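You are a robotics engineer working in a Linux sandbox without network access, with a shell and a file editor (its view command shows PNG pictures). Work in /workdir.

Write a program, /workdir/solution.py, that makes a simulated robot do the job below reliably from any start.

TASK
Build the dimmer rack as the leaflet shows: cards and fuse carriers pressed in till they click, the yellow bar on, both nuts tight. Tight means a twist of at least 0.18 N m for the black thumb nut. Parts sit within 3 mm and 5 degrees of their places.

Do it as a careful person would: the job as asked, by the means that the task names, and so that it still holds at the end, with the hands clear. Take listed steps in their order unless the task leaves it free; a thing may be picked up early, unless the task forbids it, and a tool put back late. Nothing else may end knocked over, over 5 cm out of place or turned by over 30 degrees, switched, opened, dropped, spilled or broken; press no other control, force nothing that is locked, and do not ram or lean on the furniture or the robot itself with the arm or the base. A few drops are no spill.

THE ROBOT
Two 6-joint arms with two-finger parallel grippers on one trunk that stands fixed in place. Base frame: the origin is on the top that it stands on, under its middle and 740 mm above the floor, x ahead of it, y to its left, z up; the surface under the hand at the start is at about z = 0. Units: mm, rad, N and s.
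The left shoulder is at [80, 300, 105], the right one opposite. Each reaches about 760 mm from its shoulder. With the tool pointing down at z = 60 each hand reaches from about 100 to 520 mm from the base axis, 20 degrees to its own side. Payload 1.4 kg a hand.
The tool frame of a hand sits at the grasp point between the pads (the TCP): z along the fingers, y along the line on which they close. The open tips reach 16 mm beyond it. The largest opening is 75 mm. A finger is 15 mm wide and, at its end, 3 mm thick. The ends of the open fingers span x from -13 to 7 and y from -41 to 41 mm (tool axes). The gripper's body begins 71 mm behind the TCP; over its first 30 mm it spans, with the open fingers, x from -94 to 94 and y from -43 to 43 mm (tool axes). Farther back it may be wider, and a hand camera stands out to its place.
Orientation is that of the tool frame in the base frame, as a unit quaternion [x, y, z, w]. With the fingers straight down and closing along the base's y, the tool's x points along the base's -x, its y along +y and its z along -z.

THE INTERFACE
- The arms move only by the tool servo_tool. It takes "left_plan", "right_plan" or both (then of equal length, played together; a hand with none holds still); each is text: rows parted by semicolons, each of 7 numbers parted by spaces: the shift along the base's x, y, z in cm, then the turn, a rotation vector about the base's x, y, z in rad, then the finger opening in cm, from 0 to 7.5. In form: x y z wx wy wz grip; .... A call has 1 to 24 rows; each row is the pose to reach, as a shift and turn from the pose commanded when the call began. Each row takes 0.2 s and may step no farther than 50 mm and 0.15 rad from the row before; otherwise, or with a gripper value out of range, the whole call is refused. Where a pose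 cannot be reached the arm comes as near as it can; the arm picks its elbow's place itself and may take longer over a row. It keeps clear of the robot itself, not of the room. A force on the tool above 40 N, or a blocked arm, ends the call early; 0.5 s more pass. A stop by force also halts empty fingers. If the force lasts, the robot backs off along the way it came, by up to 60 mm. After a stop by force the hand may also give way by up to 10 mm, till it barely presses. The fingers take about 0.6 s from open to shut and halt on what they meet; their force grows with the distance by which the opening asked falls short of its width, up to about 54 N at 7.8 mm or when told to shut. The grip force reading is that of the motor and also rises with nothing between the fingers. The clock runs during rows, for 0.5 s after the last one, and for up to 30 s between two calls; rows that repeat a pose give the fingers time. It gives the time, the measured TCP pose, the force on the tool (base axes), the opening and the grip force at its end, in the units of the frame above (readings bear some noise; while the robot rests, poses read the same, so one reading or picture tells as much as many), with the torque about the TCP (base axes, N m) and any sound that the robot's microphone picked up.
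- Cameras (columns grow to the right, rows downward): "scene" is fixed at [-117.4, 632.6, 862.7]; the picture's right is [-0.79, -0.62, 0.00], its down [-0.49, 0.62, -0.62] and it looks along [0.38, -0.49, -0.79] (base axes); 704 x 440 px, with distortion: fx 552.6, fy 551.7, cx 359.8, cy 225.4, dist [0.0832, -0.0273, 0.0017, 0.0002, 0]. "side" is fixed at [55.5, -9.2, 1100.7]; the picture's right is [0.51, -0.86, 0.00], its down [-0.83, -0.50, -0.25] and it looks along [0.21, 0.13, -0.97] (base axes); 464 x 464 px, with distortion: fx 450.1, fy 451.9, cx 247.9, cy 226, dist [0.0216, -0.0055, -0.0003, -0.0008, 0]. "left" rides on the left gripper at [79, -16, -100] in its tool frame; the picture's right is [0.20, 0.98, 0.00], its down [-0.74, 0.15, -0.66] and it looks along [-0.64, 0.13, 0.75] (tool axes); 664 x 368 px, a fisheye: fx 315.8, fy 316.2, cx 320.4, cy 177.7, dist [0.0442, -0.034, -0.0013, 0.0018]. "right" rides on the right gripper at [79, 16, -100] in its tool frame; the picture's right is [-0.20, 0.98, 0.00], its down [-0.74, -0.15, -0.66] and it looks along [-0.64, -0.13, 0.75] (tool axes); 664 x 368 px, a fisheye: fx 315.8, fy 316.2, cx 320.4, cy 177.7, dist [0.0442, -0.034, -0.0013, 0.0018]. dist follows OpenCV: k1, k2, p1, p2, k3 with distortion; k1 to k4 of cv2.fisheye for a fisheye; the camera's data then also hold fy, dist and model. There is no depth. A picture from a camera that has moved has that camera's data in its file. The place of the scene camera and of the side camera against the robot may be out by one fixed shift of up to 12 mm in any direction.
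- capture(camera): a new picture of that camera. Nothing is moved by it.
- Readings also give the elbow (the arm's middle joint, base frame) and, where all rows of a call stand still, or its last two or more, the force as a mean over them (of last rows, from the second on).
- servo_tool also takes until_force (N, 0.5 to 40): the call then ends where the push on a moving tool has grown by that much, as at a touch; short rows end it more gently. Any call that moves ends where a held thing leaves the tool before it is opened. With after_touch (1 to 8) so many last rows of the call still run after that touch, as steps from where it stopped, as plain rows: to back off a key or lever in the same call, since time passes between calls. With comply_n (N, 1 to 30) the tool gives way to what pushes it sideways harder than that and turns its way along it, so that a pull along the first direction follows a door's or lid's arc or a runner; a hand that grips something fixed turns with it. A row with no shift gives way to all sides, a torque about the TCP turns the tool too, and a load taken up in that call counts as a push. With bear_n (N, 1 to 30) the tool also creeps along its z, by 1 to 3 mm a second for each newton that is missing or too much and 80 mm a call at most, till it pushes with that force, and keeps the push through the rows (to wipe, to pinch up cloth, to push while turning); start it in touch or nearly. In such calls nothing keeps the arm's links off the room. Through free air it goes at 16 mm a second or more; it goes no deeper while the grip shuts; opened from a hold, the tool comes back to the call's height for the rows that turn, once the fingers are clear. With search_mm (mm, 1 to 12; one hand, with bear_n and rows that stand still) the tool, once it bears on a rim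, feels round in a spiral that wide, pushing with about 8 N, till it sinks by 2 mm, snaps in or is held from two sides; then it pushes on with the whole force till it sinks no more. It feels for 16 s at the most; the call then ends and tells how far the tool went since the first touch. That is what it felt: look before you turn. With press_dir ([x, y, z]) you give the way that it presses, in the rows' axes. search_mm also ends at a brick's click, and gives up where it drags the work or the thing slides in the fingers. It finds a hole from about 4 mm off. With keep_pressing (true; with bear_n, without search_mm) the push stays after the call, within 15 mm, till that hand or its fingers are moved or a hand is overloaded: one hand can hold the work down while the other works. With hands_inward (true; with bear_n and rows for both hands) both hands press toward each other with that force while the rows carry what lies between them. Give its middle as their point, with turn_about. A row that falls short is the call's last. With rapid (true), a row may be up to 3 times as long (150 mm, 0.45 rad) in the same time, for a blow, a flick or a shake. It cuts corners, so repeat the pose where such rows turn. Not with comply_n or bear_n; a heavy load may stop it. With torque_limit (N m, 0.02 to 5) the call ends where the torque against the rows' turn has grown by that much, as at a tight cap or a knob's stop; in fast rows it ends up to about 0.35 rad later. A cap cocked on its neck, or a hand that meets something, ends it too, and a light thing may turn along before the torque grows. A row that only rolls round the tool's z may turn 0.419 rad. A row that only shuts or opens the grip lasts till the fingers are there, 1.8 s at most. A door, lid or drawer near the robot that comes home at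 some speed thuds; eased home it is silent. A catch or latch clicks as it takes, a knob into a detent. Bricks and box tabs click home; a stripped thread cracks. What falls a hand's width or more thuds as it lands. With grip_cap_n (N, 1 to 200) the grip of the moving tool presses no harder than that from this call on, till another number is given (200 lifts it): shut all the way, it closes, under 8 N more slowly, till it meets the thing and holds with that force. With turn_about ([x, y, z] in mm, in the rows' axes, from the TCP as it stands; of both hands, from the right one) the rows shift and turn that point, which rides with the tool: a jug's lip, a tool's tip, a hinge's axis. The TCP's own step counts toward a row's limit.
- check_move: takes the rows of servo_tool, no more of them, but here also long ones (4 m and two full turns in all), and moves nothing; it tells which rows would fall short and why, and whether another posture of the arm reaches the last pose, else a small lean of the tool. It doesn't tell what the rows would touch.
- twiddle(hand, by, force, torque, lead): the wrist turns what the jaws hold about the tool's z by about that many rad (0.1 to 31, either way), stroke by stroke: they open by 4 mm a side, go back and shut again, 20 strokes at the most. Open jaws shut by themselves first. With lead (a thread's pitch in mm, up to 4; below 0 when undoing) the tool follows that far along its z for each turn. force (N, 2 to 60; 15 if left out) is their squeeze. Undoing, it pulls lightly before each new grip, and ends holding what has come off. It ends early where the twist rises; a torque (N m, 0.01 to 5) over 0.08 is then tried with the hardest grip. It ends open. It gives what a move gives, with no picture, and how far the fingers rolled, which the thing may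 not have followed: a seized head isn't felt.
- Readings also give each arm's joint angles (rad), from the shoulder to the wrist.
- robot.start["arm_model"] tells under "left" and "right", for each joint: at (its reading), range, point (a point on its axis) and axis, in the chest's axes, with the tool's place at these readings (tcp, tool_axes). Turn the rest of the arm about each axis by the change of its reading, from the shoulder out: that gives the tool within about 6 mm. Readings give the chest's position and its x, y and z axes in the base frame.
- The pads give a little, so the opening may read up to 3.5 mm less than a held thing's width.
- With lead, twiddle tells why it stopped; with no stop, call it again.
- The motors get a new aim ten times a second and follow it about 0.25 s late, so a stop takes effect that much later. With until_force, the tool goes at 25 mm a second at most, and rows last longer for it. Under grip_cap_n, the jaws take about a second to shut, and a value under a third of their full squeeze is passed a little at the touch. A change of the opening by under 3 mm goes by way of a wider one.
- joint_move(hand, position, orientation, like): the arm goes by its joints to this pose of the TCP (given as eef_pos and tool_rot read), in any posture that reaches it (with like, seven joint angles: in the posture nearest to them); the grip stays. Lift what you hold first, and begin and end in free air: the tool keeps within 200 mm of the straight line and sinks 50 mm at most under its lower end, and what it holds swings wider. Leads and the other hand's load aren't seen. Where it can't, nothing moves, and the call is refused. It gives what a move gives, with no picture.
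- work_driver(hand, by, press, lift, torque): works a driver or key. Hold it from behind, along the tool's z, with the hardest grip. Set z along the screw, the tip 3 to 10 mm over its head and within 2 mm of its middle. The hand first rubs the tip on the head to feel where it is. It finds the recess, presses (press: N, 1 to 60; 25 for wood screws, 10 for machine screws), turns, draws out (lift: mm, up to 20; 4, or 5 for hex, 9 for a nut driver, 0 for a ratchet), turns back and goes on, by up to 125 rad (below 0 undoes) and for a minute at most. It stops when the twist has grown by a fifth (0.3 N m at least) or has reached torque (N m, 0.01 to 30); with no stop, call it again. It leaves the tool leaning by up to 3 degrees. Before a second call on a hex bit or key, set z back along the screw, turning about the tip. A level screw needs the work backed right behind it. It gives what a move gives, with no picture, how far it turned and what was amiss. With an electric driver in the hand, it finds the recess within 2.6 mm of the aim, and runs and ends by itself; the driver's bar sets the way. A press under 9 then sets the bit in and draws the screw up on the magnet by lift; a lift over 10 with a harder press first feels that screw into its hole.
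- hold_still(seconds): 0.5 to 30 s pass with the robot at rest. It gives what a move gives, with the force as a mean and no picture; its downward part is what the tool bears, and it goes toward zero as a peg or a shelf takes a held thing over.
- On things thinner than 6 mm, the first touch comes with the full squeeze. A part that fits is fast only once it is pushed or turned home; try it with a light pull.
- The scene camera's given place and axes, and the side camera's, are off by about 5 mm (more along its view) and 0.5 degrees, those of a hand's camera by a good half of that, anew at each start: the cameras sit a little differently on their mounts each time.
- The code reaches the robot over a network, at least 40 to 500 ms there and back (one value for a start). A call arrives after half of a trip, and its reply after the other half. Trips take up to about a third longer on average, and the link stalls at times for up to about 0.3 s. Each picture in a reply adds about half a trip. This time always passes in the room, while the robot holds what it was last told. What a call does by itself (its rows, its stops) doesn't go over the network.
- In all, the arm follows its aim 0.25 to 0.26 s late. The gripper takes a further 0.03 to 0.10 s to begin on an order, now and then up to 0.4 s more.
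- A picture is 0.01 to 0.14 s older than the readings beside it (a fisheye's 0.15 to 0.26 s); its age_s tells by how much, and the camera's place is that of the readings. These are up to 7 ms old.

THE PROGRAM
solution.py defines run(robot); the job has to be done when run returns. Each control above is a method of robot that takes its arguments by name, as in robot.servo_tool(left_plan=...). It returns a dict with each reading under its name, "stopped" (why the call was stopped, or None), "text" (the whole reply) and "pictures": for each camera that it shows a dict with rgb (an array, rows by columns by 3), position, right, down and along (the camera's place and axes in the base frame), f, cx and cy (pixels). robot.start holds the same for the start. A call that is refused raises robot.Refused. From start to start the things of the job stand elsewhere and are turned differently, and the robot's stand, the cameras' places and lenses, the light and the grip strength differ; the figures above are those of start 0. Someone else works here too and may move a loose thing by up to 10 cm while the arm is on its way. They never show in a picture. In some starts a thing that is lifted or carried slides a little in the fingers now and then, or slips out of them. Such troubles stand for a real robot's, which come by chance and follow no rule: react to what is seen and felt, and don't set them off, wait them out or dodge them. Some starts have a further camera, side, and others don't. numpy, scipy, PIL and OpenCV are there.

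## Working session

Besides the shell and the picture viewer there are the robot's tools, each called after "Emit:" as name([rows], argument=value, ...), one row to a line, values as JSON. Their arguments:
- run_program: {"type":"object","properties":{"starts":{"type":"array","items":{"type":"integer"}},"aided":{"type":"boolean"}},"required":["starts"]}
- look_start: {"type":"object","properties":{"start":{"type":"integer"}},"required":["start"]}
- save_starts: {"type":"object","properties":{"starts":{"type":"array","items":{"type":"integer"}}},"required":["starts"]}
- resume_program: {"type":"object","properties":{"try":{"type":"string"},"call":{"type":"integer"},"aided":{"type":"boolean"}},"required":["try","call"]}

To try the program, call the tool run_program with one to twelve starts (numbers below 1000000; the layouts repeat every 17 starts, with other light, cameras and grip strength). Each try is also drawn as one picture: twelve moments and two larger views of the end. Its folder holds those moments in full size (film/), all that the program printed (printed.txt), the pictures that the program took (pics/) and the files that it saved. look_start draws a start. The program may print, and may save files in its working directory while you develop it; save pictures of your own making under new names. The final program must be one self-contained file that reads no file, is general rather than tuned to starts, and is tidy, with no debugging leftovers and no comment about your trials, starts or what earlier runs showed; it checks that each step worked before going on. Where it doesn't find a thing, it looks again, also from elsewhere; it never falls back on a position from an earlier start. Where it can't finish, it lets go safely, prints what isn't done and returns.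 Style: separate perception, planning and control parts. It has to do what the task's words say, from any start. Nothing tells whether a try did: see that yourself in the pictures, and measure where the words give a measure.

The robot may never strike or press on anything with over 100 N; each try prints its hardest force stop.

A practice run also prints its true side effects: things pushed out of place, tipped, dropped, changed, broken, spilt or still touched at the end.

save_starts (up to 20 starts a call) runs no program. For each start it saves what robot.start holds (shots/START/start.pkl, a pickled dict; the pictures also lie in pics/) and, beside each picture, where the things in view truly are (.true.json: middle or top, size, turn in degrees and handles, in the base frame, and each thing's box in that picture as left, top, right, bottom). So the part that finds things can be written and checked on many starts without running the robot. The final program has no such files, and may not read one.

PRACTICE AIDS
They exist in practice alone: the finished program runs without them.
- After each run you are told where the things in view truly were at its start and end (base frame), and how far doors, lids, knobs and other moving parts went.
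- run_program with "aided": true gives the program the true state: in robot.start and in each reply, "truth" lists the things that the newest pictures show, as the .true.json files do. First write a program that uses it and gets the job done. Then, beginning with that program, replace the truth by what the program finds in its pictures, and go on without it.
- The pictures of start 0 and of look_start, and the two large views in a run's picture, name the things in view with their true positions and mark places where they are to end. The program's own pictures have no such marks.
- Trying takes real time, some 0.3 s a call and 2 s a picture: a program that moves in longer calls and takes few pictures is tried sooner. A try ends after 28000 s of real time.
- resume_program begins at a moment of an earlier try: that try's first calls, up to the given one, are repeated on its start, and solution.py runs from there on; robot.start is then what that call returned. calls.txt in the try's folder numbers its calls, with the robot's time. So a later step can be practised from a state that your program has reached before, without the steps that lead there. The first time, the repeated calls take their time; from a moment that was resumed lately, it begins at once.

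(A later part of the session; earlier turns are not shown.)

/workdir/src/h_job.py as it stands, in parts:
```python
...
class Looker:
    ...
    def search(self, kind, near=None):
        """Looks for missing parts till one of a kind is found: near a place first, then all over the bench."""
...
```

```bash
cd /workdir; cat src/j_fit.py src/k_job.py
```

```text
# =====================================================================================
# The job, part 3: fitting the parts
# =====================================================================================

PRESS_FORCES = (7.0, 12.0, 16.0, 20.0, 24.0, 27.0)
PITCH, RUN_SQUEEZE = 1.0, 35.0
SEATED_TORQUE, TIGHT_TORQUE, NUT_STIFFNESS = 0.15, 0.28, 0.7


class Place:
    """Where a part belongs. Above that: where it meets the rim of its hole, where it rests before it is pressed or
    screwed home, and where it is lined up. Also how far the fingers open and draw back from it."""

    def __init__(self, name, kind, at, rim, rest):
        self.name, self.kind, self.T, self.rim, self.rest = name, kind, shift(*at), rim, rest
        self.leeway = Leeway(rim + 9.0, FINGER_PLAY, 14.0) if kind == "nut" else Leeway(rim + 14.0, 6.0, 35.0)

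    def offset(self, T):
        """How far the top of a part is beside this place at the most, and how far above it."""
        top = SHAPES[self.kind].high[:, 2].max()
        ends = np.array([(0.0, y, top) for _, y in STUDS] if self.kind == "bar" else [(0.0, 0.0, top)])
        points = apply(T, ends) - self.T[:3, 3]
        return np.linalg.norm(abs(points[:, :2]) - abs(ends[:, :2]), axis=1).max(), points[:, 2].max() - top


def slot(number, kind):
    return Place("the %s in slot %d" % (kind, number), kind, (SLOT_X, SLOT_Y[number - 1], SEAT_Z),
                 GUIDE_TOP - SEAT_Z - 8, 6.5)


STEPS = [[slot(3, "control card"), slot(1, "power card")],
         [slot(number, "triac card") for number in (2, 4, 5)],
         [Place("fuse carrier %d" % (k + 1), "fuse carrier", (x, y, SOCKET_TOP - 22), 22.0, 6.5)
          for k, (x, y) in enumerate(SOCKETS)],
         [Place("the bar", "bar", (STUDS[0][0], 0, RACK_TOP), STUD_TOP - RACK_TOP, 0.0)],
         [Place("nut %d" % (k + 1), "nut", (x, y, RACK_TOP + 10.5), STUD_TOP - RACK_TOP - 10.5, 6.0)
          for k, (x, y) in enumerate(STUDS)]]
PLACES = [place for step in STEPS for place in step]


class Fitter(Handler):
    """Brings held parts into their places and makes them fast."""

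    def views(self, arm, hands):
        views = [self.scene.look(hand) for hand in hands]
        return [view for view in views if view.sighting or view.hand == arm.hand]

    def height(self, arm, place):
        return place.offset(self.scene.pose_of(arm.load))[1]

    def hover(self, arm, T, hands):
        """Holds a part still at a pose, as the cameras see it."""
        for _ in range(3):
            arm.centre(T @ inv(arm.hold))
            self.check_hold(arm, self.views(arm, hands), 1.0, 0.03)
            off = apply(inv(T) @ self.scene.pose_of(arm.load), arm.load.body.corners) - arm.load.body.corners
            log('      hover', six(inv(T) @ self.scene.pose_of(arm.load)) * [1, 1, 1, 57, 57, 57])  # DEV
            if np.abs(off).max() < 1.8:
                break

    def enter(self, arm, place, T, hands, radius):
        """Feels the part into its hole and down to where it rests. Tells whether it has got there."""
        def tool_at(height):
            return moved(T, height * EZ) @ inv(arm.hold)

        if place.kind not in CARDS:
            arm.stir(tool_at(place.rim), 5.0, radius, 1 / STUDS[0][1] if place.kind == "bar" else 0.0)
        arm.line(tool_at(max(place.rim - 11, place.rest - 2)), 15.0)
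        log('      entered', place.offset(self.scene.pose_of(arm.load)), 'rim', place.rim, 'F', arm.force, true_near(arm))  # DEV
        if place.kind == "nut":
            self.check_hold(arm, self.views(arm, hands), 1.0, 0.03)
            beside, above = place.offset(self.scene.pose_of(arm.load))
            log('      nut seen', beside, above)  # DEV
            return beside < 1.8 and above < place.rest + 2
        if self.height(arm, place) > place.rim - 6:
            return False
        arm.line(tool_at(place.rest + 8), 40.0, until_force=10)
        arm.stir(tool_at(place.rest + 3), 5.0, 1.0, 0.0)
        log('      rests', place.offset(self.scene.pose_of(arm.load)), 'F', arm.force, true_near(arm))  # DEV
        return self.height(arm, place) < place.rest + 7

    def press(self, arm, place):
        """Presses the part home, harder and harder till it clicks. Tells whether it is home."""
        clicks = arm.clicks
        for force in PRESS_FORCES[:1 if place.kind == "bar" else None]:
            stopped = arm.push(force)
            log('      pressed', force, place.offset(self.scene.pose_of(arm.load)), 'F', arm.force, true_near(arm))  # DEV
            if stopped or arm.clicks > clicks:
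                break
        if not stopped:
            arm.push(force / 3)
        arm.push(0.0)
        log('      eased', place.offset(self.scene.pose_of(arm.load)), 'F', arm.force, true_near(arm))  # DEV
        return arm.clicks > clicks or self.height(arm, place) < 2

    def fit(self, route):
        scene, arm, part, place = self.scene, self.arms[route.hand], route.part, route.place
        T, hands = route.tool @ arm.hold, [arm.hand]

        def look():
            views = self.watch(arm, place)
            hands.extend(view.hand for view in views)
            return views + [scene.look(arm.hand)]

        self.carry(arm, moved(route.tool, place.rise * EZ), look)
        try:
            for radius in (2.5, 2.5, 4.0, 3.0):
                self.hover(arm, moved(T, (place.rim + 5) * EZ), hands)
                if self.enter(arm, place, T, hands, radius) and (place.kind == "nut" or self.press(arm, place)):
                    break
                arm.line(moved(T, (place.rim + 7) * EZ) @ inv(arm.hold), 25.0)
            else:
                raise Trouble("%s doesn't go in" % place.name)
        except Trouble:
            arm.line(moved(T, place.rise * EZ) @ inv(arm.hold), 25.0)
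            raise
        self.let_go(arm, place.play, place.back)
        self.confirm(part, place, moved(T, place.rest * (place.kind == "nut") * EZ), self.views(arm, hands))

    def confirm(self, part, place, T, views):
        """Makes sure that a part that has been let go is at a pose in its place."""
        part.T, part.information = T, spring_at(part.body.middle, 1.5, 0.02)
        seen = self.scene.locate(part, views, 2.0, 0.02)
        beside, above = place.offset(part.T)
        log('      confirm', place.name, seen, beside, above, true_near(None, part.T[:3, 3]))  # DEV
        if not seen or beside > 4 or above > place.offset(T)[1] + 3:
            raise Trouble("%s hasn't stayed in" % place.name, self.scene.middle_of(part))
        part.T, part.place, part.fast = T, place, place.kind != "nut"

    def run_down(self, arm, tools, drags):
        """Turns a gripped nut along some tool poses. Tells whether it has met the bar."""
        if arm.follow(arm.joints(tools[1:]), 1.13, torque_limit=SEATED_TORQUE):
            return True
        drags.append(arm.torque[2])
        return drags[-1] - np.median(drags) > SEATED_TORQUE

    def tighten(self, arm, tools, drags):
        """Turns a gripped nut in ever smaller steps. Tells whether the wrist has felt that it is tight."""
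        at, twists = 0.0, [0.0, 0.0]
        while min(twists[-2:]) < TIGHT_TORQUE:
            at += np.clip(0.7 * (TIGHT_TORQUE - twists[-1]) / NUT_STIFFNESS, 0.015, 0.2) / STROKE_STEP
            if at > len(tools) - 1 or len(twists) > 30 or not gap_suits(arm.gap, NUT_WIDTH):
                return False
            arm.follow([arm.joints(blend(tools[int(at)], tools[math.ceil(at)], at % 1))], 0.5, rest=2)
            twists.append(arm.torque[2] - np.median(drags))
            log('      twist %.2f at %.2f' % (twists[-1], at * STROKE_STEP), true_near(arm))  # DEV
        return True

    def stroke(self, arm, tools, seated, drags):
        """Grips a nut, runs it down or tightens it, opens and turns back. Gives the angle and whether it is done."""
        arm.settle(tools[0], 1.5, 2)
        arm.grip(0.0, grip_cap_n=200 if seated else RUN_SQUEEZE)
        gripped = gap_suits(arm.gap, NUT_WIDTH)
        done = gripped and (self.tighten if seated else self.run_down)(arm, moved(tools, -1.5 * EZ), drags)
        last = np.argmin(gap_between(tools, arm.tool)[1])
        log('      stroke', 'gap', arm.gap, 'angle', last, 'M', arm.torque, 'F', arm.force, done, true_near(arm))  # DEV
        arm.grip(NUT_WIDTH + FINGER_PLAY, grip_cap_n=200)
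        arm.follow(arm.joints(tools[last::-1]), 1.13)
        if not gripped:
            raise Trouble("the fingers didn't get the nut")
        return last * STROKE_STEP, done

    def screw(self, part):
        """Runs a nut down its stud, stroke by stroke, and tightens it."""
        scene, place = self.scene, part.place
        hand, tools = plan_strokes(scene.models, place, scene.things([part]))
        arm, height, middle = self.arms[hand], place.offset(part.T)[1], len(tools) // 2
        sunk = PITCH * STROKE_STEP * np.arange(len(tools))[:, None] / (2 * math.pi)
        log('   strokes', hand, len(tools), tools[0][:3, 2], true_near(None, part.T[:3, 3]))  # DEV
        self.park(self.arms[other_hand(hand)])
        self.travel_to(arm, moved(tools[middle], (height + place.back) * EZ), NUT_WIDTH + FINGER_PLAY)
        seated, tight, drags, left = False, False, [0.05], 2 * math.pi * (height + 3) / PITCH
        try:
            scene.look(hand)
            arm.line(moved(tools[middle], height * EZ), 30.0, until_force=12)
            arm.follow(arm.joints(moved(tools[middle::-1], height * EZ)))
            while left > 0 and not tight:
                angle, done = self.stroke(arm, moved(tools, (height - sunk) * EZ), seated, drags)
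                seated, tight = done, seated and done
                left, height = left - max(angle, 1.0), max(height - PITCH * angle / (2 * math.pi), 0.0)
        finally:
            arm.follow(arm.joints(moved(tools[:middle + 1], height * EZ)))
            arm.line(moved(arm.aimed_tool, place.back * EZ), 40.0)
            part.T, part.information = moved(place.T, height * EZ), spring_at(part.body.middle, 2.0, 0.02)
            seen = scene.locate(part, [scene.look(hand)], 2.0, 0.02)
            beside, above = place.offset(part.T)
            log('      screwed', seen, beside, above, tight, true_near(arm))  # DEV
            if not seen or beside > 4:
                part.place = None
                raise Trouble("%s has come off" % place.name, scene.middle_of(part))
            part.T, part.fast = moved(place.T, max(above, 0.0) * EZ), tight and above < 2.5


# =====================================================================================
# The job, part 4: what comes next
# =====================================================================================


class Job(Fitter):
    def unfinished(self, places):
        return [place for place in places if not any(part.place is place and part.fast for part in self.scene.parts)]

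    def route_aside(self, part):
        return self.route_for(part, next(place for place in self.unfinished(PLACES) if place.kind == part.kind), True)

    def best_route(self, parts, places):
        """The cheapest route of any of the parts to the first of the places that has a good one."""
        routes = []
        for place in places:
            routes += filter(None, [self.route_for(part, place) for part in parts if part.kind == place.kind])
            if any(route.cost < DEAD_END for route in routes):
                break
        return min(routes, key=lambda route: route.cost, default=None)

    def choose(self, places):
        """A route for a part that is wanted now, or for one that is in its way."""
        scene, held = self.scene, [arm.load for arm in self.arms.values() if arm.load]
        if held:
            return self.best_route(held, places) or self.route_aside(held[0])
        wanted = [part for part in scene.lying() if part.kind in [place.kind for place in places]]
        route = self.best_route([part for part in wanted if not scene.lying_on(part)], places)
        if route and route.cost < DEAD_END:
            return route
        for place in places:
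            if scene.missing()[place.kind]:
                self.search(place.kind)
                return None
        spots = np.array([scene.middle_of(part) for part in wanted] + [place.T[:3, 3] for place in places])
        others = [(min(part.body.distance(apply(inv(part.T), spots), 80.0)), part) for part in scene.lying()
                  if part not in wanted and not part.set_aside and not scene.lying_on(part)]
        covers = [cover for part in wanted for cover in scene.lying_on(part) if not scene.lying_on(cover)]
        for part in covers + [part for away, part in sorted(others, key=lambda pair: pair[0]) if away < 80]:
            aside = self.route_aside(part)
            if aside:
                return aside
        route = self.best_route(wanted, places)
        if not route:
            raise Trouble("there is no way to get a %s to its place" % places[0].kind, spots[0])
        return route

    def advance(self, places):
        """Does the next thing that brings a part nearer to one of these places."""
        started = [part for part in self.scene.parts if part.place in places]
        if started:
            return self.screw(started[0])
        route = self.choose(places)
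        route and log('  route', route.part.kind, self.scene.middle_of(route.part), 'held' if route.pick is None else 'pick', route.hand, route.action, route.place.name, 'cost %.1f' % route.cost, describe(route.grips, route.grip), route.action == 'pass' and describe(route.grips, route.take), route.tool[:3, 3])  # DEV
        if route and route.pick is not None:
            self.take(self.arms[route.hand], route.part, route.pick, route.grips, route.grip)
        elif route:
            {"pass": self.pass_over, "lay": self.lay, "fit": self.fit}[route.action](route)

    def attempt(self, action, *arguments):
        """Does something. If that goes wrong, it looks at what has happened and gives False."""
        try:
            action(*arguments)
            return True
        except Trouble as trouble:
            log('TROUBLE', trouble)  # DEV
            self.scene.unseen = []
            if trouble.near is not None and action != self.review:
                self.attempt(self.review, trouble.near)
            return False

    def put_down(self):
        """Lays aside whatever is still held."""
        for _ in range(4):
            held = [arm.load for arm in self.arms.values() if arm.load]
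            route = held and self.route_aside(held[0])
            if route:
                self.attempt({"pass": self.pass_over, "lay": self.lay}[route.action], route)

    def build(self):
        if any(self.attempt(self.survey) for _ in range(2)):
            for kind in KIT:
                if self.scene.missing()[kind]:
                    self.attempt(self.search, kind)
            for step in STEPS:
                turns, troubles = 12 * len(step), 4 + 3 * len(step)
                while self.unfinished(step) and turns and troubles:
                    checkpoint(self, self.unfinished(step)[0])  # DEV
                    turns, troubles = turns - 1, troubles - (not self.attempt(self.advance, self.unfinished(step)))
            self.put_down()
        for arm in self.arms.values():
            self.attempt(self.park, arm)
        undone = [place.name for place in self.unfinished(PLACES)]
        print("Not done: " + ", ".join(undone) if undone else "The rack is built.")


def run(robot):
    Job(robot).build()
```

```bash
cd /workdir; ls runs | tr '\n' ' ' | cut -c1-1500; echo; cat runs/*/dev.txt | grep -o "{'[^}]*\(out of reach\|leant\)[^}]*}" | sed 's/[0-9.]\+/N/g' | sort | uniq -c | sort -rn | head -12 | cut -c1-420; cat dev/lg.sh dev/point.py tmp/t3.py tmp/why.py
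```

```text
003_start0 004_start0 004_start12 005_start0 006_start0 006_start11 007_start1 007_start14 007_start15 007_start2 007_start3 007_start4 007_start5 007_start6 007_start8 007_start9 008_start12 008_start2 008_start7 009_start12 009_start2 010_start2 011_start12 011_start2 012_start2 013_start2 014_start12 014_start2 015_start2 016_start2 017_start12 017_start19 017_start2 017_start7 017_start9 018_start0 018_start12 018_start2 018_start7 019_start2 020_start0 020_start1 020_start10 020_start11 020_start2 020_start3 020_start4 020_start5 020_start6 020_start7 020_start8 020_start9 021_start0 021_start1 021_start2 021_start3 

    151 {'right hand out of reach, approached as far as the arm can': "row N (row N: the arm would meet the robot's body; short by N mm and N rad)"}
     17 {'right hand out of reach, approached as far as the arm can': 'row N (row N: joint N at its end (N is at the shoulder); short by N mm and N rad)'}
     13 {'the right forearm leant on something, up to N N': ''}
      6 {'left hand out of reach, approached as far as the arm can': "row N (row N: the arm would meet the robot's body; short by N mm and N rad)"}
      2 {'the right forearm leant on something, up to N N': '', 'hardest press of base, trunk or arm so far': 'N N'}
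      1 {'the left upper arm leant on something, up to N N': '', 'stops so far': N, 'stopped in row N (left hand)': 'the arm was blocked (upper arm on something outside); the commanded pose is now the measured one'}
#!/bin/bash
# lg.sh RUN FROM TO [pattern]
awk -v a=$2 -v b=$3 '{c=substr($2,2)+0; if($2 ~ /^c[0-9]/ && c>=a && c<=b) print}' /workdir/runs/$1/dev.txt | grep -v 'CHECKPOINT' | grep "${4:-.}" | sed -E 's/^\[[0-9]+ //; s/ cpu[0-9]+\] +/ /; s/np\.float(32|64)\(([-0-9.e]{1,5})[-0-9e]*\)/\2/g; s/([0-9]\.[0-9]{2})[0-9]+/\1/g; s/servo_tool //; s/(left|right)_plan.: //; s/  +/ /g; s/; the commanded pose is now the measured one//' | cut -c1-${W:-210}
exec(open('/workdir/dev/replay.py').read())
def checkpoint(*a): pass
def true_near(*a): return ''
def at(run,call):
    D=pickle.load(open(f'/workdir/runs/{run}/dev.pkl','rb'));n=max(k for k in D['points'] if k<=call);S=D['points'][n]
    job=Job(Fake(0));sc=job.scene
    for h,m in sc.models.items():
        d=S['models'][h];m.stand=d['stand'];m.sightings=list(d['sightings']);m.finger_sighting=d['finger_sighting'];m.adopt(d['x'])
    sc.leaflet=[(LEAFLET,T) for T in S['leaflet']];sc.white=S['white'];sc.parts=[];sc.rng.bit_generator.state=S['rng']
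    for d in S['parts']:
        p=Part(d['kind'],d['T'],d['information']);vars(p).update(d);p.place=next((q for q in PLACES if q.name==d['place']),None);sc.parts.append(p)
    for h,a in sc.arms.items():
        vars(a).update(S['arms'][h]);a.load=None if a.load is None else sc.parts[a.load];a.robot.T[h]=a.aim
    return job,sc,D
def nearest(sc,p): return min(sc.parts,key=lambda q:np.linalg.norm(sc.middle_of(q)[:2]-p[:2]))
def truth_parts(D,call,sc):
    t=[c[2]['truth'] for c in D['calls'][:call] if c[2].get('truth')][-1];B=sc.models['left'].stand
    return [(x['name'],apply(B,np.array(x['centre'])).round(),x['yaw'],x['tilt']) for x in t]
exec(open('/workdir/dev/point.py').read());exec(open('/workdir/tmp/why.py').read())
def best(sc,part,obs,skews,lw):
    out=[]
    for h in HANDS:
        for a in skews:
            g=GRIPS[part.kind].askew(a) if lw is CRAMPED else GRIPS[part.kind]
            c=Choices(sc.models[h],g,part.T[None],g.cost,obs,0.0,lw)
            if len(c.cost): out.append((round(c.cost[0],1),h,a,len(c.cost),describe(g,c.grip[0])[:38]))
    return min(out) if out else None
for run in sys.argv[1:]:
    D=pickle.load(open(f'/workdir/runs/{run}/dev.pkl','rb'));job,sc,D=at(run,min(D['points']))
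    print(run,len(sc.parts))
    for part in sc.parts:
        obs=sc.things(sc.parts);b=best(sc,part,obs,(0,),ROOMY)
        if b and b[0]<2.5: continue
        print('   ',part.kind,apply(inv(sc.models['left'].stand),sc.middle_of(part)).round(),b,'|',best(sc,part,obs,(0,.2,-.2,.4,-.4),CRAMPED))
PLAY=11.
def why(sc,part,n=6,skews=(0,.2,-.2,.4,-.4),hands=HANDS,sel=lambda g,k:True):
    obs=sc.things([part]);names=['fix','room','stand','leaf']+[p.kind[:5] for p in sc.parts if p is not part]
    for h in hands:
        rows=[];m=sc.models[h]
        for a in skews:
            g=GRIPS[part.kind].askew(a);ok=np.flatnonzero(np.isfinite(g.cost))
            for S in g.symmetry:
              tools=part.T@S@g.T[ok]
              for k,T in zip(ok,tools):
                if T[2,2]>0.1 or not sel(g,k): continue
                W=np.array([T,T@backed(26.),moved(T,22*EZ)]);q,mg=m.joints(W)
                if mg.min()<-.15: continue
                b=gripper_balls(h,g.width[k]+PLAY)
                r=[ball_clearance(apply(W,b[:,:3]),b[:,3],[o],15.).min() for o in obs];gd=guard_clearance(h,q,g.width[k]+PLAY).min();al=arm_clearance(m,q,b[:1],obs,15.).min()
                rows.append((min(min(r),mg.min()*60,gd-4,al),a,describe(g,k)[:40],mg.round(2),q[0].round(2),names[int(np.argmin(r))],round(float(min(r)),1),'guard',round(gd),'links',round(float(al))))
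        rows.sort(key=lambda r:-r[0]);print(h,len(rows))
        for r in rows[:n]: print('   %.1f'%r[0],*r[1:])
```

```bash
cd /workdir; cat runs/*/dev.txt | grep "servo_tool" | grep -o "gap [0-9.]* [0-9.]* .*" | cut -d' ' -f4- | sed 's/[0-9.]\+/N/g' | cut -c1-200| sort | uniq -c | sort -rn | head -30; cat runs/*/dev.txt | grep REFUSED | cut -c1-300 | head
```

```text
   9813  
    317  {'stops so far': 'N, the hardest at N N'}
    151  {'right hand out of reach, approached as far as the arm can': "row N (row N: the arm would meet the robot's body; short by N mm and N rad)"}
    110  {'hardest press of base, trunk or arm so far': 'N N'}
     85  {'heard': 'snap'}
     17  {'right hand out of reach, approached as far as the arm can': 'row N (row N: joint N at its end (N is at the shoulder); short by N mm and N rad)'}
     13 stopped in row N (left hand): the torque grew by the amount asked; the commanded pose is now the measured one 
     13  {'the right forearm leant on something, up to N N': ''}
     12 stopped in row N (left hand): the held thing left the tool; the commanded pose is now the measured one 
      6 stopped in row N (right hand): the torque grew by the amount asked; the commanded pose is now the measured one 
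      6 stopped in row N (right hand): the arm was blocked; the commanded pose is now the measured one 
      6  {'left hand out of reach, approached as far as the arm can': "row N (row N: the arm would meet the robot's body; short by N mm and N rad)"}
      5  {'the left tool went since the first touch': [N, -N, -N]}
      4 stopped in row N (right hand): the held thing left the tool; the commanded pose is now the measured one 
      3 stopped in row N (right hand): it sank and bears again, or is held from two sides; the commanded pose is now the measured one {'the right tool went since the first touch': [-N, -N, -N]}
      2 stopped in row N (right hand): the force on the tool changed by as much as was asked; the commanded pose now lies on the row's line, as far along as the tool got 
      2 stopped in row N (left hand): the arm was blocked; the commanded pose is now the measured one {'heard': 'snap'}
      2  {'the left tool went since the first touch': [N, N, -N]}
      1 stopped in row N (right hand): the torque grew by the amount asked; the commanded pose is now the measured one {'heard': 'snap'}
      1 stopped in row N (right hand): the force on the tool passed its limit at N N (the readings are from after the stop); the commanded pose is now the measured one {'stops so far': 'N, the hardest at N N'
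      1 stopped in row N (right hand): the force on the tool passed its limit at N N (the readings are from after the stop); the commanded pose is now the measured one 
      1 stopped in row N (right hand): the force on the tool changed by as much as was asked; the commanded pose now lies on the row's line, as far along as the tool got {'stopped in row N (right hand)': "the
      1 stopped in row N (right hand): the arm was blocked; the commanded pose is now the measured one {'heard': 'snap'}
      1 stopped in row N (right hand): the arm was blocked (forearm on something outside); the commanded pose is now the measured one {'the right forearm leant on something, up to N N': '', 'hardest press of 
      1 stopped in row N (left hand): the arm was blocked; the commanded pose is now the measured one 
      1 stopped in row N (left hand): the arm was blocked (upper arm on something outside); the commanded pose is now the measured one {'the left upper arm leant on something, up to N N': '', 'stops so far': 
      1 stopped in row N (left hand): it sank and bears again, or is held from two sides; the commanded pose is now the measured one {'the left tool went since the first touch': [-N, N, -N]}
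      1  {'the right tool went since the first touch': [N, N, N]}
      1  {'the right tool went since the first touch': [N, N, -N]}
      1  {'the right tool went since the first touch': [-N, N, -N]}
```

```bash
cd /workdir; cat dev/fits.py | head -40; python3 dev/fits.py 020 | cut -c1-190 | head -120
```

```text
import re,sys,glob,math
for f in sorted(sum([glob.glob(f'runs/{r}_start*/dev.txt') for r in sys.argv[1:]],[])):
    cur=None
    def out():
        if cur: print(f.split('/')[1][:12].ljust(12),cur['c'],cur['name'][-12:],cur['hand'][0],cur['w'],'lean %2.0f'%cur['lean'],cur['z'],'hov',cur['h'],'ent',cur['e'],'F',cur['F'],'blk' if cur['b'] else '',cur['end'])
    for l in open(f):
        m=re.search(r' (c\d+) .* route .* held (\w+) fit (.*) cost .* (w\d+)@.* z\[(.*?)\]',l)
        if m:
            out();z=[float(x) for x in m[5].split()];cur=dict(c=m[1],hand=m[2],name=m[3],w=m[4],z=z,lean=math.degrees(math.atan2(math.hypot(z[0],z[1]),-z[2])),h=0,e=0,F=[],b=0,end='')
        elif cur:
            if ' hover ' in l: cur['h']+=1
            if ' entered ' in l: cur['e']+=1;cur['F'].append(0)
            if ' pressed ' in l: cur['F'][-1]=int(float(l.split('pressed')[1].split()[0]))
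            if 'blocked' in l: cur['b']=1
            if 'TROUBLE' in l: cur['end']=l.split('TROUBLE')[1].strip()[-28:];out();cur=None
            elif ' confirm ' in l: cur['end']='ok';out();cur=None
    out()
020_start0   c97 rd in slot 3 l w11 lean 37 [0.6, 0.0, -0.8] hov 2 ent 1 F [16]  ok
020_start0   c129 rd in slot 1 l w11 lean 37 [0.6, 0.0, -0.8] hov 3 ent 1 F [16]  ok
020_start0   c178 rd in slot 2 l w11 lean 29 [0.5, -0.0, -0.9] hov 0 ent 0 F []  card has slid in the fingers
020_start0   c184 rd in slot 2 l w11 lean 32 [0.5, 0.0, -0.8] hov 3 ent 1 F [16]  ok
020_start0   c222 rd in slot 4 l w43 lean 45 [0.0, -0.7, -0.7] hov 9 ent 4 F [27, 27, 27, 27]  card in slot 4 doesn't go in
020_start0   c305 rd in slot 4 l w43 lean 37 [0.0, -0.6, -0.8] hov 7 ent 4 F [27, 27, 0, 27]  card in slot 4 doesn't go in
020_start0   c370 rd in slot 4 l w43 lean 37 [0.0, -0.6, -0.8] hov 2 ent 1 F [27]  ok
020_start0   c424 rd in slot 5 r w11 lean 61 [0.9, 0.0, -0.5] hov 3 ent 1 F [16]  ok
020_start0   c464 se carrier 1 l w16 lean 18 [-0.3, -0.1, -1.0] hov 1 ent 1 F [16]  ok
020_start0   c496 se carrier 2 l w16 lean 13 [0.2, -0.1, -1.0] hov 2 ent 1 F [16]  ok
020_start0   c638 se carrier 3 r w16 lean 17 [-0.3, -0.0, -1.0] hov 2 ent 1 F [12]  ok
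020_start0   c673 the bar l w14 lean 11 [0.0, 0.2, -1.0] hov 3 ent 1 F [7]  ok
020_start0   c707 nut 1 l w26 lean 18 [-0.1, -0.3, -1.0] hov 2 ent 1 F [0]  ok
020_start1   c60 rd in slot 3 r w43 lean 29 [-0.0, 0.5, -0.9] hov 2 ent 1 F [16]  ok
020_start1   c105 rd in slot 1 l w11 lean 61 [0.9, -0.0, -0.5] hov 2 ent 1 F [12]  ok
020_start1   c138 rd in slot 2 l w11 lean 53 [0.8, -0.0, -0.6] hov 6 ent 2 F [20, 16] blk ok
020_start1   c207 rd in slot 4 r w11 lean 61 [0.9, 0.0, -0.5] hov 12 ent 4 F [16, 16, 20, 20] blk card in slot 4 doesn't go in
020_start1   c282 rd in slot 4 r w11 lean 61 [0.9, -0.0, -0.5] hov 3 ent 1 F [20] blk ok
020_start1   c355 rd in slot 5 r w11 lean 37 [0.6, -0.0, -0.8] hov 2 ent 1 F [20]  ok
020_start1   c386 se carrier 1 r w16 lean 19 [0.3, -0.1, -0.9] hov 2 ent 1 F [16]  ok
020_start1   c420 se carrier 2 r w16 lean 22 [0.2, -0.3, -0.9] hov 2 ent 1 F [16]  ok
020_start1   c471 se carrier 3 r w16 lean 66 [-0.0, 0.9, -0.4] hov 1 ent 1 F [12]  ok
020_start1   c504 the bar r w14 lean 18 [0.0, 0.3, -0.9] hov 6 ent 4 F [7, 7, 7, 7]  the bar doesn't go in
020_start1   c559 the bar r w14 lean 18 [-0.0, 0.3, -0.9] hov 2 ent 2 F [7, 7]  ok
020_start1   c601 nut 1 r w26 lean 18 [0.1, -0.3, -1.0] hov 2 ent 1 F [0]  ok
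020_start10  c203 rd in slot 3 l w11 lean 61 [0.9, -0.0, -0.5] hov 3 ent 1 F [16]  ok
020_start10  c241 rd in slot 1 l w43 lean 61 [0.0, -0.9, -0.5] hov 0 ent 0 F []  no free way for the left arm
020_start10  c241 rd in slot 1 l w43 lean 61 [0.0, -0.9, -0.5] hov 3 ent 1 F [16]  ok
020_start10  c296 rd in slot 2 r w11 lean 53 [0.8, -0.0, -0.6] hov 3 ent 1 F [20]  ok
020_start10  c350 rd in slot 4 r w11 lean 53 [0.8, -0.0, -0.6] hov 3 ent 1 F [16]  ok
020_start10  c403 rd in slot 5 l w43 lean 29 [0.0, -0.5, -0.9] hov 3 ent 1 F [16]  ok
020_start10  c441 se carrier 1 r w16 lean 20 [0.2, -0.3, -1.0] hov 1 ent 1 F [12]  ok
020_start10  c476 se carrier 2 r w16 lean 18 [0.3, 0.1, -1.0] hov 1 ent 1 F [12]  ok
020_start10  c551 se carrier 3 r w16 lean  8 [0.1, -0.1, -1.0] hov 3 ent 1 F [16]  ok
020_start10  c589 the bar l w14 lean 18 [0.0, -0.3, -0.9] hov 4 ent 2 F [7, 7]  ok
020_start10  c635 nut 1 l w26 lean 20 [-0.3, -0.2, -1.0] hov 2 ent 1 F [0]  ok
020_start10  c734 nut 2 r w26 lean 17 [0.3, 0.0, -1.0] hov 2 ent 1 F [0]  ok
020_start11  c230 rd in slot 1 r w11 lean 37 [0.6, -0.0, -0.8] hov 3 ent 1 F [20]  ok
020_start11  c311 rd in slot 2 r w11 lean 37 [0.6, 0.0, -0.8] hov 3 ent 1 F [16]  ok
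020_start11  c360 rd in slot 4 r w11 lean 41 [0.7, -0.0, -0.8] hov 3 ent 1 F [16]  ok
020_start11  c452 rd in slot 5 r w11 lean 53 [0.8, -0.0, -0.6] hov 3 ent 1 F [20] blk ok
020_start11  c489 se carrier 1 r w16 lean 16 [0.2, -0.2, -1.0] hov 1 ent 1 F [16]  ok
020_start11  c523 se carrier 2 r w16 lean  0 [-0.0, -0.0, -1.0] hov 1 ent 1 F [16]  ok
020_start11  c571 se carrier 3 l w16 lean 35 [0.4, 0.4, -0.8] hov 3 ent 1 F [12]  ok
020_start11  c607 the bar l w14 lean 41 [0.0, -0.7, -0.8] hov 3 ent 1 F [7]  ok
020_start11  c647 nut 1 r w26 lean 16 [0.2, -0.2, -1.0] hov 2 ent 1 F [0]  ok
020_start11  c754 nut 2 r w26 lean 17 [0.3, -0.0, -1.0] hov 1 ent 1 F [0]  ok
020_start2   c74 rd in slot 3 r w11 lean 61 [0.9, -0.0, -0.5] hov 5 ent 2 F [0, 16]  ok
020_start2   c139 rd in slot 1 r w11 lean 61 [0.9, -0.0, -0.5] hov 3 ent 1 F [16]  ok
020_start2   c193 rd in slot 2 r w11 lean 61 [0.9, -0.0, -0.5] hov 2 ent 1 F [20]  ok
020_start2   c244 rd in slot 4 l w11 lean 37 [0.6, -0.0, -0.8] hov 2 ent 1 F [16]  ok
020_start2   c370 se carrier 1 r w16 lean 25 [-0.1, -0.4, -0.9] hov 1 ent 1 F [12]  ok
020_start2   c400 se carrier 2 r w16 lean 17 [0.0, 0.3, -1.0] hov 1 ent 1 F [12]  ok
020_start2   c430 se carrier 3 r w16 lean 16 [-0.2, -0.2, -1.0] hov 3 ent 1 F [12]  ok
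020_start2   c469 the bar l w14 lean 18 [-0.0, 0.3, -0.9] hov 2 ent 1 F [7]  ok
020_start2   c504 nut 1 l w26 lean  6 [0.1, -0.0, -1.0] hov 2 ent 1 F [0]  ok
020_start2   c609 nut 2 r w26 lean 16 [-0.2, 0.2, -1.0] hov 3 ent 1 F [0]  ok
020_start3   c68 rd in slot 3 l w11 lean 37 [0.6, -0.0, -0.8] hov 2 ent 1 F [16]  ok
020_start3   c117 rd in slot 1 r w11 lean 61 [0.9, 0.0, -0.5] hov 6 ent 2 F [24, 16] blk ok
020_start3   c189 rd in slot 2 r w11 lean 53 [0.8, -0.0, -0.6] hov 2 ent 1 F [20]  ok
020_start3   c241 rd in slot 4 r w11 lean 53 [0.8, -0.0, -0.6] hov 2 ent 1 F [16]  ok
020_start3   c287 rd in slot 5 l w11 lean 53 [0.8, -0.0, -0.6] hov 2 ent 1 F [16]  ok
020_start3   c318 se carrier 1 r w16 lean 24 [0.4, 0.0, -0.9] hov 3 ent 1 F [12]  ok
020_start3   c356 se carrier 2 r w16 lean 22 [0.3, 0.2, -0.9] hov 2 ent 1 F [12]  ok
020_start3   c387 se carrier 3 r w16 lean 18 [0.3, -0.1, -1.0] hov 2 ent 1 F [12]  ok
020_start3   c422 the bar l w14 lean 18 [0.0, -0.3, -0.9] hov 2 ent 1 F [7]  ok
020_start3   c455 nut 1 l w26 lean 11 [-0.0, -0.2, -1.0] hov 1 ent 1 F [0]  ok
020_start3   c552 nut 2 r w26 lean 13 [0.2, 0.1, -1.0] hov 1 ent 1 F [0]  ok
020_start4   c66 rd in slot 3 l w11 lean 41 [0.7, 0.0, -0.8] hov 2 ent 1 F [16]  ok
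020_start4   c132 rd in slot 1 r w11 lean 53 [0.8, 0.0, -0.6] hov 3 ent 1 F [16]  ok
020_start4   c210 rd in slot 2 r w11 lean 37 [0.6, -0.0, -0.8] hov 3 ent 1 F [16]  ok
020_start4   c257 rd in slot 4 l w11 lean 37 [0.6, -0.0, -0.8] hov 2 ent 1 F [16]  ok
020_start4   c290 rd in slot 5 r w43 lean 61 [0.0, 0.9, -0.5] hov 2 ent 1 F [16]  ok
020_start4   c341 se carrier 1 r w16 lean 22 [-0.2, 0.3, -0.9] hov 0 ent 0 F []  fuse carrier has slipped out
020_start5   c118 rd in slot 3 l w11 lean 61 [0.9, 0.0, -0.5] hov 0 ent 0 F []  card has slid in the fingers
020_start5   c123 rd in slot 3 l w11 lean 61 [0.9, -0.0, -0.5] hov 2 ent 1 F [20] blk ok
020_start5   c156 rd in slot 1 l w11 lean 18 [0.3, 0.0, -0.9] hov 0 ent 0 F []  card has slid in the fingers
020_start5   c161 rd in slot 1 l w11 lean 24 [0.4, 0.0, -0.9] hov 2 ent 1 F [16]  ok
020_start5   c191 rd in slot 2 l w11 lean 37 [0.6, -0.0, -0.8] hov 3 ent 1 F [16]  ok
020_start5   c271 rd in slot 4 l w43 lean 41 [-0.0, -0.7, -0.8] hov 7 ent 4 F [0, 0, 0, 0]  card in slot 4 doesn't go in
020_start5   c314 rd in slot 4 l w43 lean 37 [-0.0, -0.6, -0.8] hov 4 ent 4 F [27, 27, 27, 27]  card in slot 4 doesn't go in
020_start5   c380 rd in slot 4 l w43 lean 37 [0.0, -0.6, -0.8] hov 1 ent 1 F [24]  ok
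020_start5   c429 rd in slot 5 r w11 lean 61 [0.9, 0.0, -0.5] hov 3 ent 1 F [20]  ok
020_start5   c468 se carrier 1 l w16 lean 16 [0.2, -0.2, -1.0] hov 1 ent 1 F [16]  ok
020_start5   c496 se carrier 2 r w16 lean 25 [0.1, 0.4, -0.9] hov 3 ent 1 F [12]  ok
020_start5   c611 se carrier 3 r w16 lean 67 [0.9, 0.2, -0.4] hov 0 ent 0 F []  rier has slid in the fingers
020_start6   c77 rd in slot 3 r w11 lean 53 [0.8, -0.0, -0.6] hov 2 ent 1 F [16]  ok
020_start6   c208 rd in slot 2 r w11 lean 61 [0.9, 0.0, -0.5] hov 3 ent 1 F [16]  ok
020_start6   c244 rd in slot 4 l w43 lean 37 [0.0, -0.6, -0.8] hov 2 ent 1 F [16]  ok
020_start6   c313 rd in slot 5 r w11 lean 29 [0.5, 0.0, -0.9] hov 2 ent 1 F [16]  ok
020_start6   c345 se carrier 1 r w16 lean 20 [-0.2, -0.3, -1.0] hov 0 ent 0 F []  rier has slid in the fingers
020_start6   c350 se carrier 1 r w16 lean 13 [-0.2, -0.1, -1.0] hov 0 ent 0 F []  rier has slid in the fingers
020_start6   c355 se carrier 1 r w16 lean 13 [-0.1, -0.2, -1.0] hov 2 ent 1 F [12]  ok
020_start6   c392 se carrier 2 l w16 lean 29 [-0.0, -0.5, -0.9] hov 2 ent 1 F [12]  ok
020_start6   c425 se carrier 3 r w16 lean 11 [0.2, -0.0, -1.0] hov 1 ent 1 F [20]  ok
020_start6   c456 the bar l w14 lean 18 [-0.0, -0.3, -0.9] hov 2 ent 1 F [7]  ok
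020_start6   c508 nut 1 l w26 lean 18 [0.3, 0.1, -1.0] hov 2 ent 1 F [0]  ok
020_start6   c625 nut 2 r w26 lean 13 [0.1, -0.2, -1.0] hov 2 ent 1 F [0]  ok
020_start7   c96 rd in slot 3 l w11 lean 61 [0.9, -0.0, -0.5] hov 2 ent 1 F [20] blk ok
020_start7   c147 rd in slot 1 r w43 lean 53 [0.0, 0.8, -0.6] hov 3 ent 1 F [16]  ok
020_start7   c183 rd in slot 2 l w11 lean 37 [0.6, 0.0, -0.8] hov 3 ent 1 F [16]  ok
020_start7   c235 rd in slot 4 r w11 lean 61 [0.9, -0.0, -0.5] hov 3 ent 1 F [16]  ok
020_start7   c287 rd in slot 5 r w11 lean 53 [0.8, -0.0, -0.6] hov 2 ent 1 F [16]  ok
020_start7   c318 se carrier 1 r w16 lean 25 [0.4, 0.1, -0.9] hov 7 ent 3 F [0, 0, 12]  ok
020_start7   c376 se carrier 2 r w16 lean 25 [0.3, 0.3, -0.9] hov 3 ent 1 F [12]  ok
020_start7   c412 se carrier 3 r w16 lean 44 [0.6, 0.3, -0.7] hov 0 ent 0 F []  rier has slid in the fingers
020_start7   c417 se carrier 3 r w16 lean 22 [0.3, 0.2, -0.9] hov 3 ent 1 F [16]  ok
020_start7   c455 the bar l w14 lean 11 [0.0, 0.2, -1.0] hov 1 ent 1 F [7]  ok
020_start7   c487 nut 1 l w26 lean  6 [0.0, -0.1, -1.0] hov 2 ent 1 F [0]  ok
020_start7   c590 nut 2 r w26 lean 17 [0.3, -0.0, -1.0] hov 3 ent 1 F [0]  ok
020_start8   c72 rd in slot 3 l w11 lean 29 [0.5, -0.0, -0.9] hov 2 ent 1 F [24]  ok
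020_start8   c135 rd in slot 1 l w11 lean 18 [0.3, -0.0, -0.9] hov 2 ent 1 F [16]  ok
020_start8   c185 rd in slot 2 l w11 lean 61 [0.9, -0.0, -0.5] hov 2 ent 1 F [20]  ok
020_start8   c238 rd in slot 4 r w11 lean 61 [0.9, -0.0, -0.5] hov 3 ent 1 F [20]  ok
020_start8   c289 rd in slot 5 r w11 lean 61 [0.9, -0.0, -0.5] hov 2 ent 1 F [20]  ok
020_start8   c341 se carrier 1 r w16 lean 26 [0.4, 0.2, -0.9] hov 7 ent 3 F [0, 0, 12]  ok
020_start8   c437 se carrier 2 l w16 lean 16 [0.2, -0.2, -1.0] hov 0 ent 0 F []  rier has slid in the fingers
020_start8   c442 se carrier 2 l w16 lean  8 [0.1, -0.1, -1.0] hov 2 ent 1 F [12]  ok
020_start8   c505 se carrier 3 l w16 lean  6 [-0.0, -0.1, -1.0] hov 2 ent 1 F [12]  ok
020_start8   c536 the bar l w14 lean 11 [-0.0, -0.2, -1.0] hov 2 ent 1 F [7]  ok
```

```bash
cd /workdir; W=200 dev/lg.sh 020_start0 222 250 'route\|entered\|rests\|pressed\|eased\|hover\|locate'; W=200 dev/lg.sh 020_start1 504 580 'route\|entered\|rests\|pressed\|eased\|hover\|confirm' | head -30
```

```text
c222 v71 locate triac card gain 2.07 share 0.86 cells 1942 by [ 0.23 1.19 -0.57 1.46 0.15 -0.32]
c222 v71 route triac card [-10.81 364.28 57.91] held left fit the triac card in slot 4 cost 1.3 w43@[10. 0. 92.] z[ 0. -0.7 -0.7] x[ 0. -0.7 0.7] False [-14.39 -23.26 121.27]
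c229 v73 locate triac card gain 1.68 share 0.88 cells 5175 by [-0.17 1.72 -2.16 1.2 -0.21 0.03]
c232 v75 locate triac card gain 1.55 share 0.86 cells 5383 by [-0.13 -0.47 -0.36 -0.26 0.03 -0.06]
c232 v75 hover [-0.56 3.46 -0.94 0.45 0.22 -0.52]
c235 v77 locate triac card gain 1.49 share 0.88 cells 5399 by [ 0.25 0.22 0.17 0.02 -0.02 -0.03]
c235 v77 hover [-1.63 1.71 -1.88 0.28 0.31 0.14]
c238 v79 locate triac card gain 1.45 share 0.87 cells 5492 by [-0.01 0.31 -0.05 0.1 0.03 0.08]
c238 v79 hover [ 0.32 0.35 0.27 -0.07 -0.06 -0.22]
c239 v79 entered (0.89, 60.39) rim 70.0 F [ 1.2 -0.5 -0.2] ('triac', [351.0, 85.0, 132.0], -90.0, 0)
c241 v79 rests (0.60, 9.97) F [-0.4 1. 1.7] ('triac', [351.0, 85.0, 82.0], -90.0, 1)
c242 v79 pressed 7.0 (1.58, 8.09) F [ 0.77 -0.22 7.21] ('triac', [351.0, 85.0, 82.0], -90.0, 1)
c243 v79 pressed 12.0 (2.54, 6.61) F [ 0.33 -0.94 11.36] ('triac', [351.0, 85.0, 81.0], -90.0, 1)
c244 v79 pressed 16.0 (3.13, 5.43) F [ 0.6 -1.23 15.05] ('triac', [351.0, 85.0, 81.0], -90.0, 1)
c245 v79 pressed 20.0 (3.69, 4.49) F [ 1.68 -1.64 18.83] ('triac', [351.0, 85.0, 81.0], -90.0, 1)
c246 v79 pressed 24.0 (4.78, 1.12) F [ 1.82 -1.17 22.76] ('triac', [351.0, 85.0, 81.0], -90.0, 1)
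c247 v79 pressed 27.0 (5.18, -1.78) F [ 2.66 -2.59 24.45] ('triac', [351.0, 85.0, 81.0], -90.0, 1)
c249 v79 eased (1.48, 9.10) F [0.65 0.45 1.21] ('triac', [351.0, 85.0, 81.0], -89.0, 1)
c504 v151 route bar [-121.65 251.25 57.47] held right fit the bar cost 1.1 w14@[ 0. -2. 8.] z[ 0. 0.3 -0.9] x[-0. -0.9 -0.3] False [-67.94 -5.59 119.87]
c511 v155 hover [-1.93 0.32 -1.46 0.15 -0.18 -0.25]
c514 v157 hover [-1.2 -0.13 -0.86 -0.17 -0.06 -0.19]
c516 v157 entered (0.83, 11.91) rim 20.5 F [ 0.1 0. -0.1] ('locki', [307.0, -186.0, 117.0], -90.0, 2)
c518 v157 rests (0.99, 3.80) F [0.1 0.2 1.6] ('locki', [306.0, -185.0, 109.0], -90.0, 1)
c519 v157 pressed 7.0 (1.47, 3.37) F [0.07 0.36 5.77] ('locki', [306.0, -185.0, 109.0], -90.0, 1)
c521 v157 eased (1.27, 4.07) F [ 0.34 0.04 -0.75] ('locki', [306.0, -185.0, 109.0], -90.0, 1)
c525 v159 hover [ 1.07 0.17 -0.42 0.18 -0.03 0.17]
c527 v159 entered (0.58, 12.25) rim 20.5 F [ 0.3 0.2 -0.4] ('locki', [307.0, -185.0, 117.0], -90.0, 1)
c529 v159 rests (1.29, 3.93) F [-1. 0.5 2.7] ('locki', [306.0, -185.0, 109.0], -90.0, 1)
c530 v159 pressed 7.0 (1.70, 3.53) F [0.53 0.11 5.36] ('locki', [305.0, -186.0, 109.0], -90.0, 1)
c532 v159 eased (1.33, 4.58) F [ 0.9 0.27 -0.72] ('locki', [305.0, -186.0, 109.0], -90.0, 1)
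c536 v161 hover [0.19 0.44 0.89 0.09 0.13 0.21]
c538 v161 entered (0.57, 10.61) rim 20.5 F [ 1. 0.5 -0.4] ('locki', [307.0, -186.0, 116.0], -90.0, 1)
c540 v161 rests (1.03, 3.82) F [ 0.2 -0.2 2. ] ('locki', [306.0, -185.0, 109.0], -90.0, 1)
c541 v161 pressed 7.0 (1.67, 3.19) F [-0.23 0.4 4.57] ('locki', [306.0, -186.0, 109.0], -90.0, 1)
c543 v161 eased (1.12, 3.96) F [-0.24 0.46 -1.17] ('locki', [306.0, -186.0, 109.0], -90.0, 1)
c547 v163 hover [-0.12 -1.79 -0.56 -0.16 0.21 -0.1 ]
c550 v165 hover [-0.54 0.35 0.47 0.28 -0.07 0.11]
c552 v165 entered (1.42, 10.31) rim 20.5 F [ 1.4 0.3 -0.5] ('locki', [307.0, -184.0, 116.0], -90.0, 1)
c554 v165 rests (0.86, 3.77) F [0. 1.4 0.7] ('locki', [306.0, -185.0, 109.0], -90.0, 1)
c555 v165 pressed 7.0 (1.61, 2.91) F [ 0.58 -0.05 4.38] ('locki', [306.0, -185.0, 109.0], -90.0, 1)
c557 v165 eased (1.94, 3.93) F [-0.19 -0.33 -0.99] ('locki', [306.0, -185.0, 109.0], -90.0, 1)
c559 v165 route bar [-68.14 0.26 141.35] held right fit the bar cost 1.7 w14@[ 0. -3. 6.] z[-0. 0.3 -0.9] x[-0. -0.9 -0.3] False [-67.46 -5.82 118.32]
c567 v169 hover [ 0.41 0.58 -0.19 -0.03 0.24 -0.16]
c569 v169 entered (0.76, 10.02) rim 20.5 F [-0.2 -0.2 -1. ] ('locki', [306.0, -184.0, 117.0], -90.0, 0)
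c571 v169 rests (1.33, 1.96) F [-0.3 -0.2 0.9] ('locki', [305.0, -186.0, 109.0], -90.0, 0)
c572 v169 pressed 7.0 (1.68, 0.85) F [-0.37 0.5 5.64] ('locki', [305.0, -186.0, 109.0], -90.0, 0)
c574 v169 eased (1.46, 2.04) F [ 0.02 -0.11 -0.51] ('locki', [305.0, -186.0, 109.0], -90.0, 0)
c578 v171 hover [-0.22 -0.56 -0.46 0.04 0.17 -0.19]
```

```bash
cd /workdir; cat > tmp/rest.py <<'E'
import re,glob,sys
for f in sorted(sum([glob.glob(f'runs/{r}_start*/dev.txt') for r in sys.argv[1:]],[])):
    out=[];cur=None
    for l in open(f):
        l=re.sub(r'np\.float\d+\(([-0-9.e]+)\)',r'\1',l)
        m=re.search(r'route .* held (\w+) fit (.*) cost .* (w\d+)@',l)
        if m: name=m[2][-1]+m[1][0]+m[3] if 'card' in m[2] else None
        m=re.search(r' (rests|pressed \S+) \(([-0-9.e]+), ([-0-9.e]+)\).*\[([-0-9.]+), ([-0-9.]+), ([-0-9.]+)\]',l)
        if m and name:
            if m[1]=='rests': cur=[name,'%.1f'%float(m[3]),[]];out.append(cur)
            cur[2].append(int(float(m[6])))
    print(f[5:17],' | '.join('%s %s %s'%(n,h,'/'.join(map(str,z))) for n,h,z in out))
E
python3 tmp/rest.py 020
```

```text
020_start0/d 3lw11 7.3 79/78/76/73 | 1lw11 7.2 80/78/77/73 | 2lw11 7.4 79/78/76/72 | 4lw43 10.0 82/82/81/81/81/81/81 | 4lw43 9.5 81/81/81/80/80/80/80 | 4lw43 8.6 81/80/80/80/80/79/79 | 4lw43 9.1 81/80/80/79/79/79/79 | 4lw43 7.8 80/79/79/79/79/79/79 | 4lw43 8.0 80/79/79/79/79/79/72 | 4lw43 8.1 79/79/79/78/78/78/78 | 4lw43 9.2 81/80/79/79/79/79/72 | 5rw11 8.0 80/78/76/72
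020_start1/d 3rw43 7.0 80/78/77/73 | 1lw11 7.1 80/77/72 | 2lw11 9.2 81/79/77/76/74 | 2lw11 7.3 80/78/76/73 | 4rw11 8.2 80/79/78/80 | 4rw11 8.3 80/78/77/77 | 4rw11 8.0 80/78/78/78/77 | 4rw11 7.7 79/78/77/77/76 | 4rw11 7.6 80/78/77/77/74 | 5rw11 7.9 80/78/77/76/72
020_start10/ 3lw11 8.3 80/78/77/72 | 1lw43 8.0 80/78/77/72 | 2rw11 7.9 80/78/77/76/72 | 4rw11 7.1 79/78/76/72 | 5lw43 7.9 80/78/77/72
020_start11/ 1rw11 7.8 80/78/77/76/72 | 2rw11 8.0 80/78/77/73 | 4rw11 7.6 79/78/76/72 | 5rw11 8.0 80/78/77/76/73
020_start2/d 3rw11 8.6 80/78/76/72 | 1rw11 7.8 80/78/77/73 | 2rw11 8.1 80/78/77/74/73 | 4lw11 7.7 80/78/77/72
020_start3/d 3lw11 7.2 80/78/76/73 | 1rw11 9.2 81/78/77/77/77/76 | 1rw11 7.9 80/78/76/73 | 2rw11 7.9 80/78/77/76/72 | 4rw11 7.4 80/78/76/72 | 5lw11 7.6 80/78/77/72
020_start4/d 3lw11 8.2 81/79/77/72 | 1rw11 8.1 80/78/77/72 | 2rw11 7.7 80/78/76/72 | 4lw11 7.3 80/78/76/72 | 5rw43 9.7 81/80/77/72
020_start5/d 3lw11 8.1 80/78/76/76/73 | 1lw11 7.8 80/78/76/72 | 2lw11 7.6 80/78/76/72 | 4lw43 13.8 86 | 4lw43 13.9 86 | 4lw43 13.9 86 | 4lw43 13.8 86 | 4lw43 13.3 85/85/85/85/85/84/84 | 4lw43 13.0 85/85/85/84/84/84/84 | 4lw43 12.8 85/85/84/84/84/84/84 | 4lw43 12.8 85/84/84/84/84/84/83 | 4lw43 12.4 84/83/80/78/75/72 | 5rw11 7.8 80/78/77/76/73
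020_start6/d 3rw11 7.6 80/78/77/72 | 2rw11 8.5 80/78/77/72 | 4lw43 8.1 80/78/76/72 | 5rw11 8.0 80/78/76/72
020_start7/d 3lw11 7.7 80/78/77/76/73 | 1rw43 9.7 80/78/76/72 | 2lw11 7.7 72/72/72/72 | 4rw11 7.7 73/73/73/73 | 5rw11 7.6 73/73/73/73
020_start8/d 3lw11 7.8 80/78/77/77/74/73 | 1lw11 7.5 79/79/77/72 | 2lw11 8.1 80/78/77/76/73 | 4rw11 8.4 80/78/77/75/73 | 5rw11 7.9 80/78/77/74/73
020_start9/d 1rw11 7.4 79/78/76/73
```

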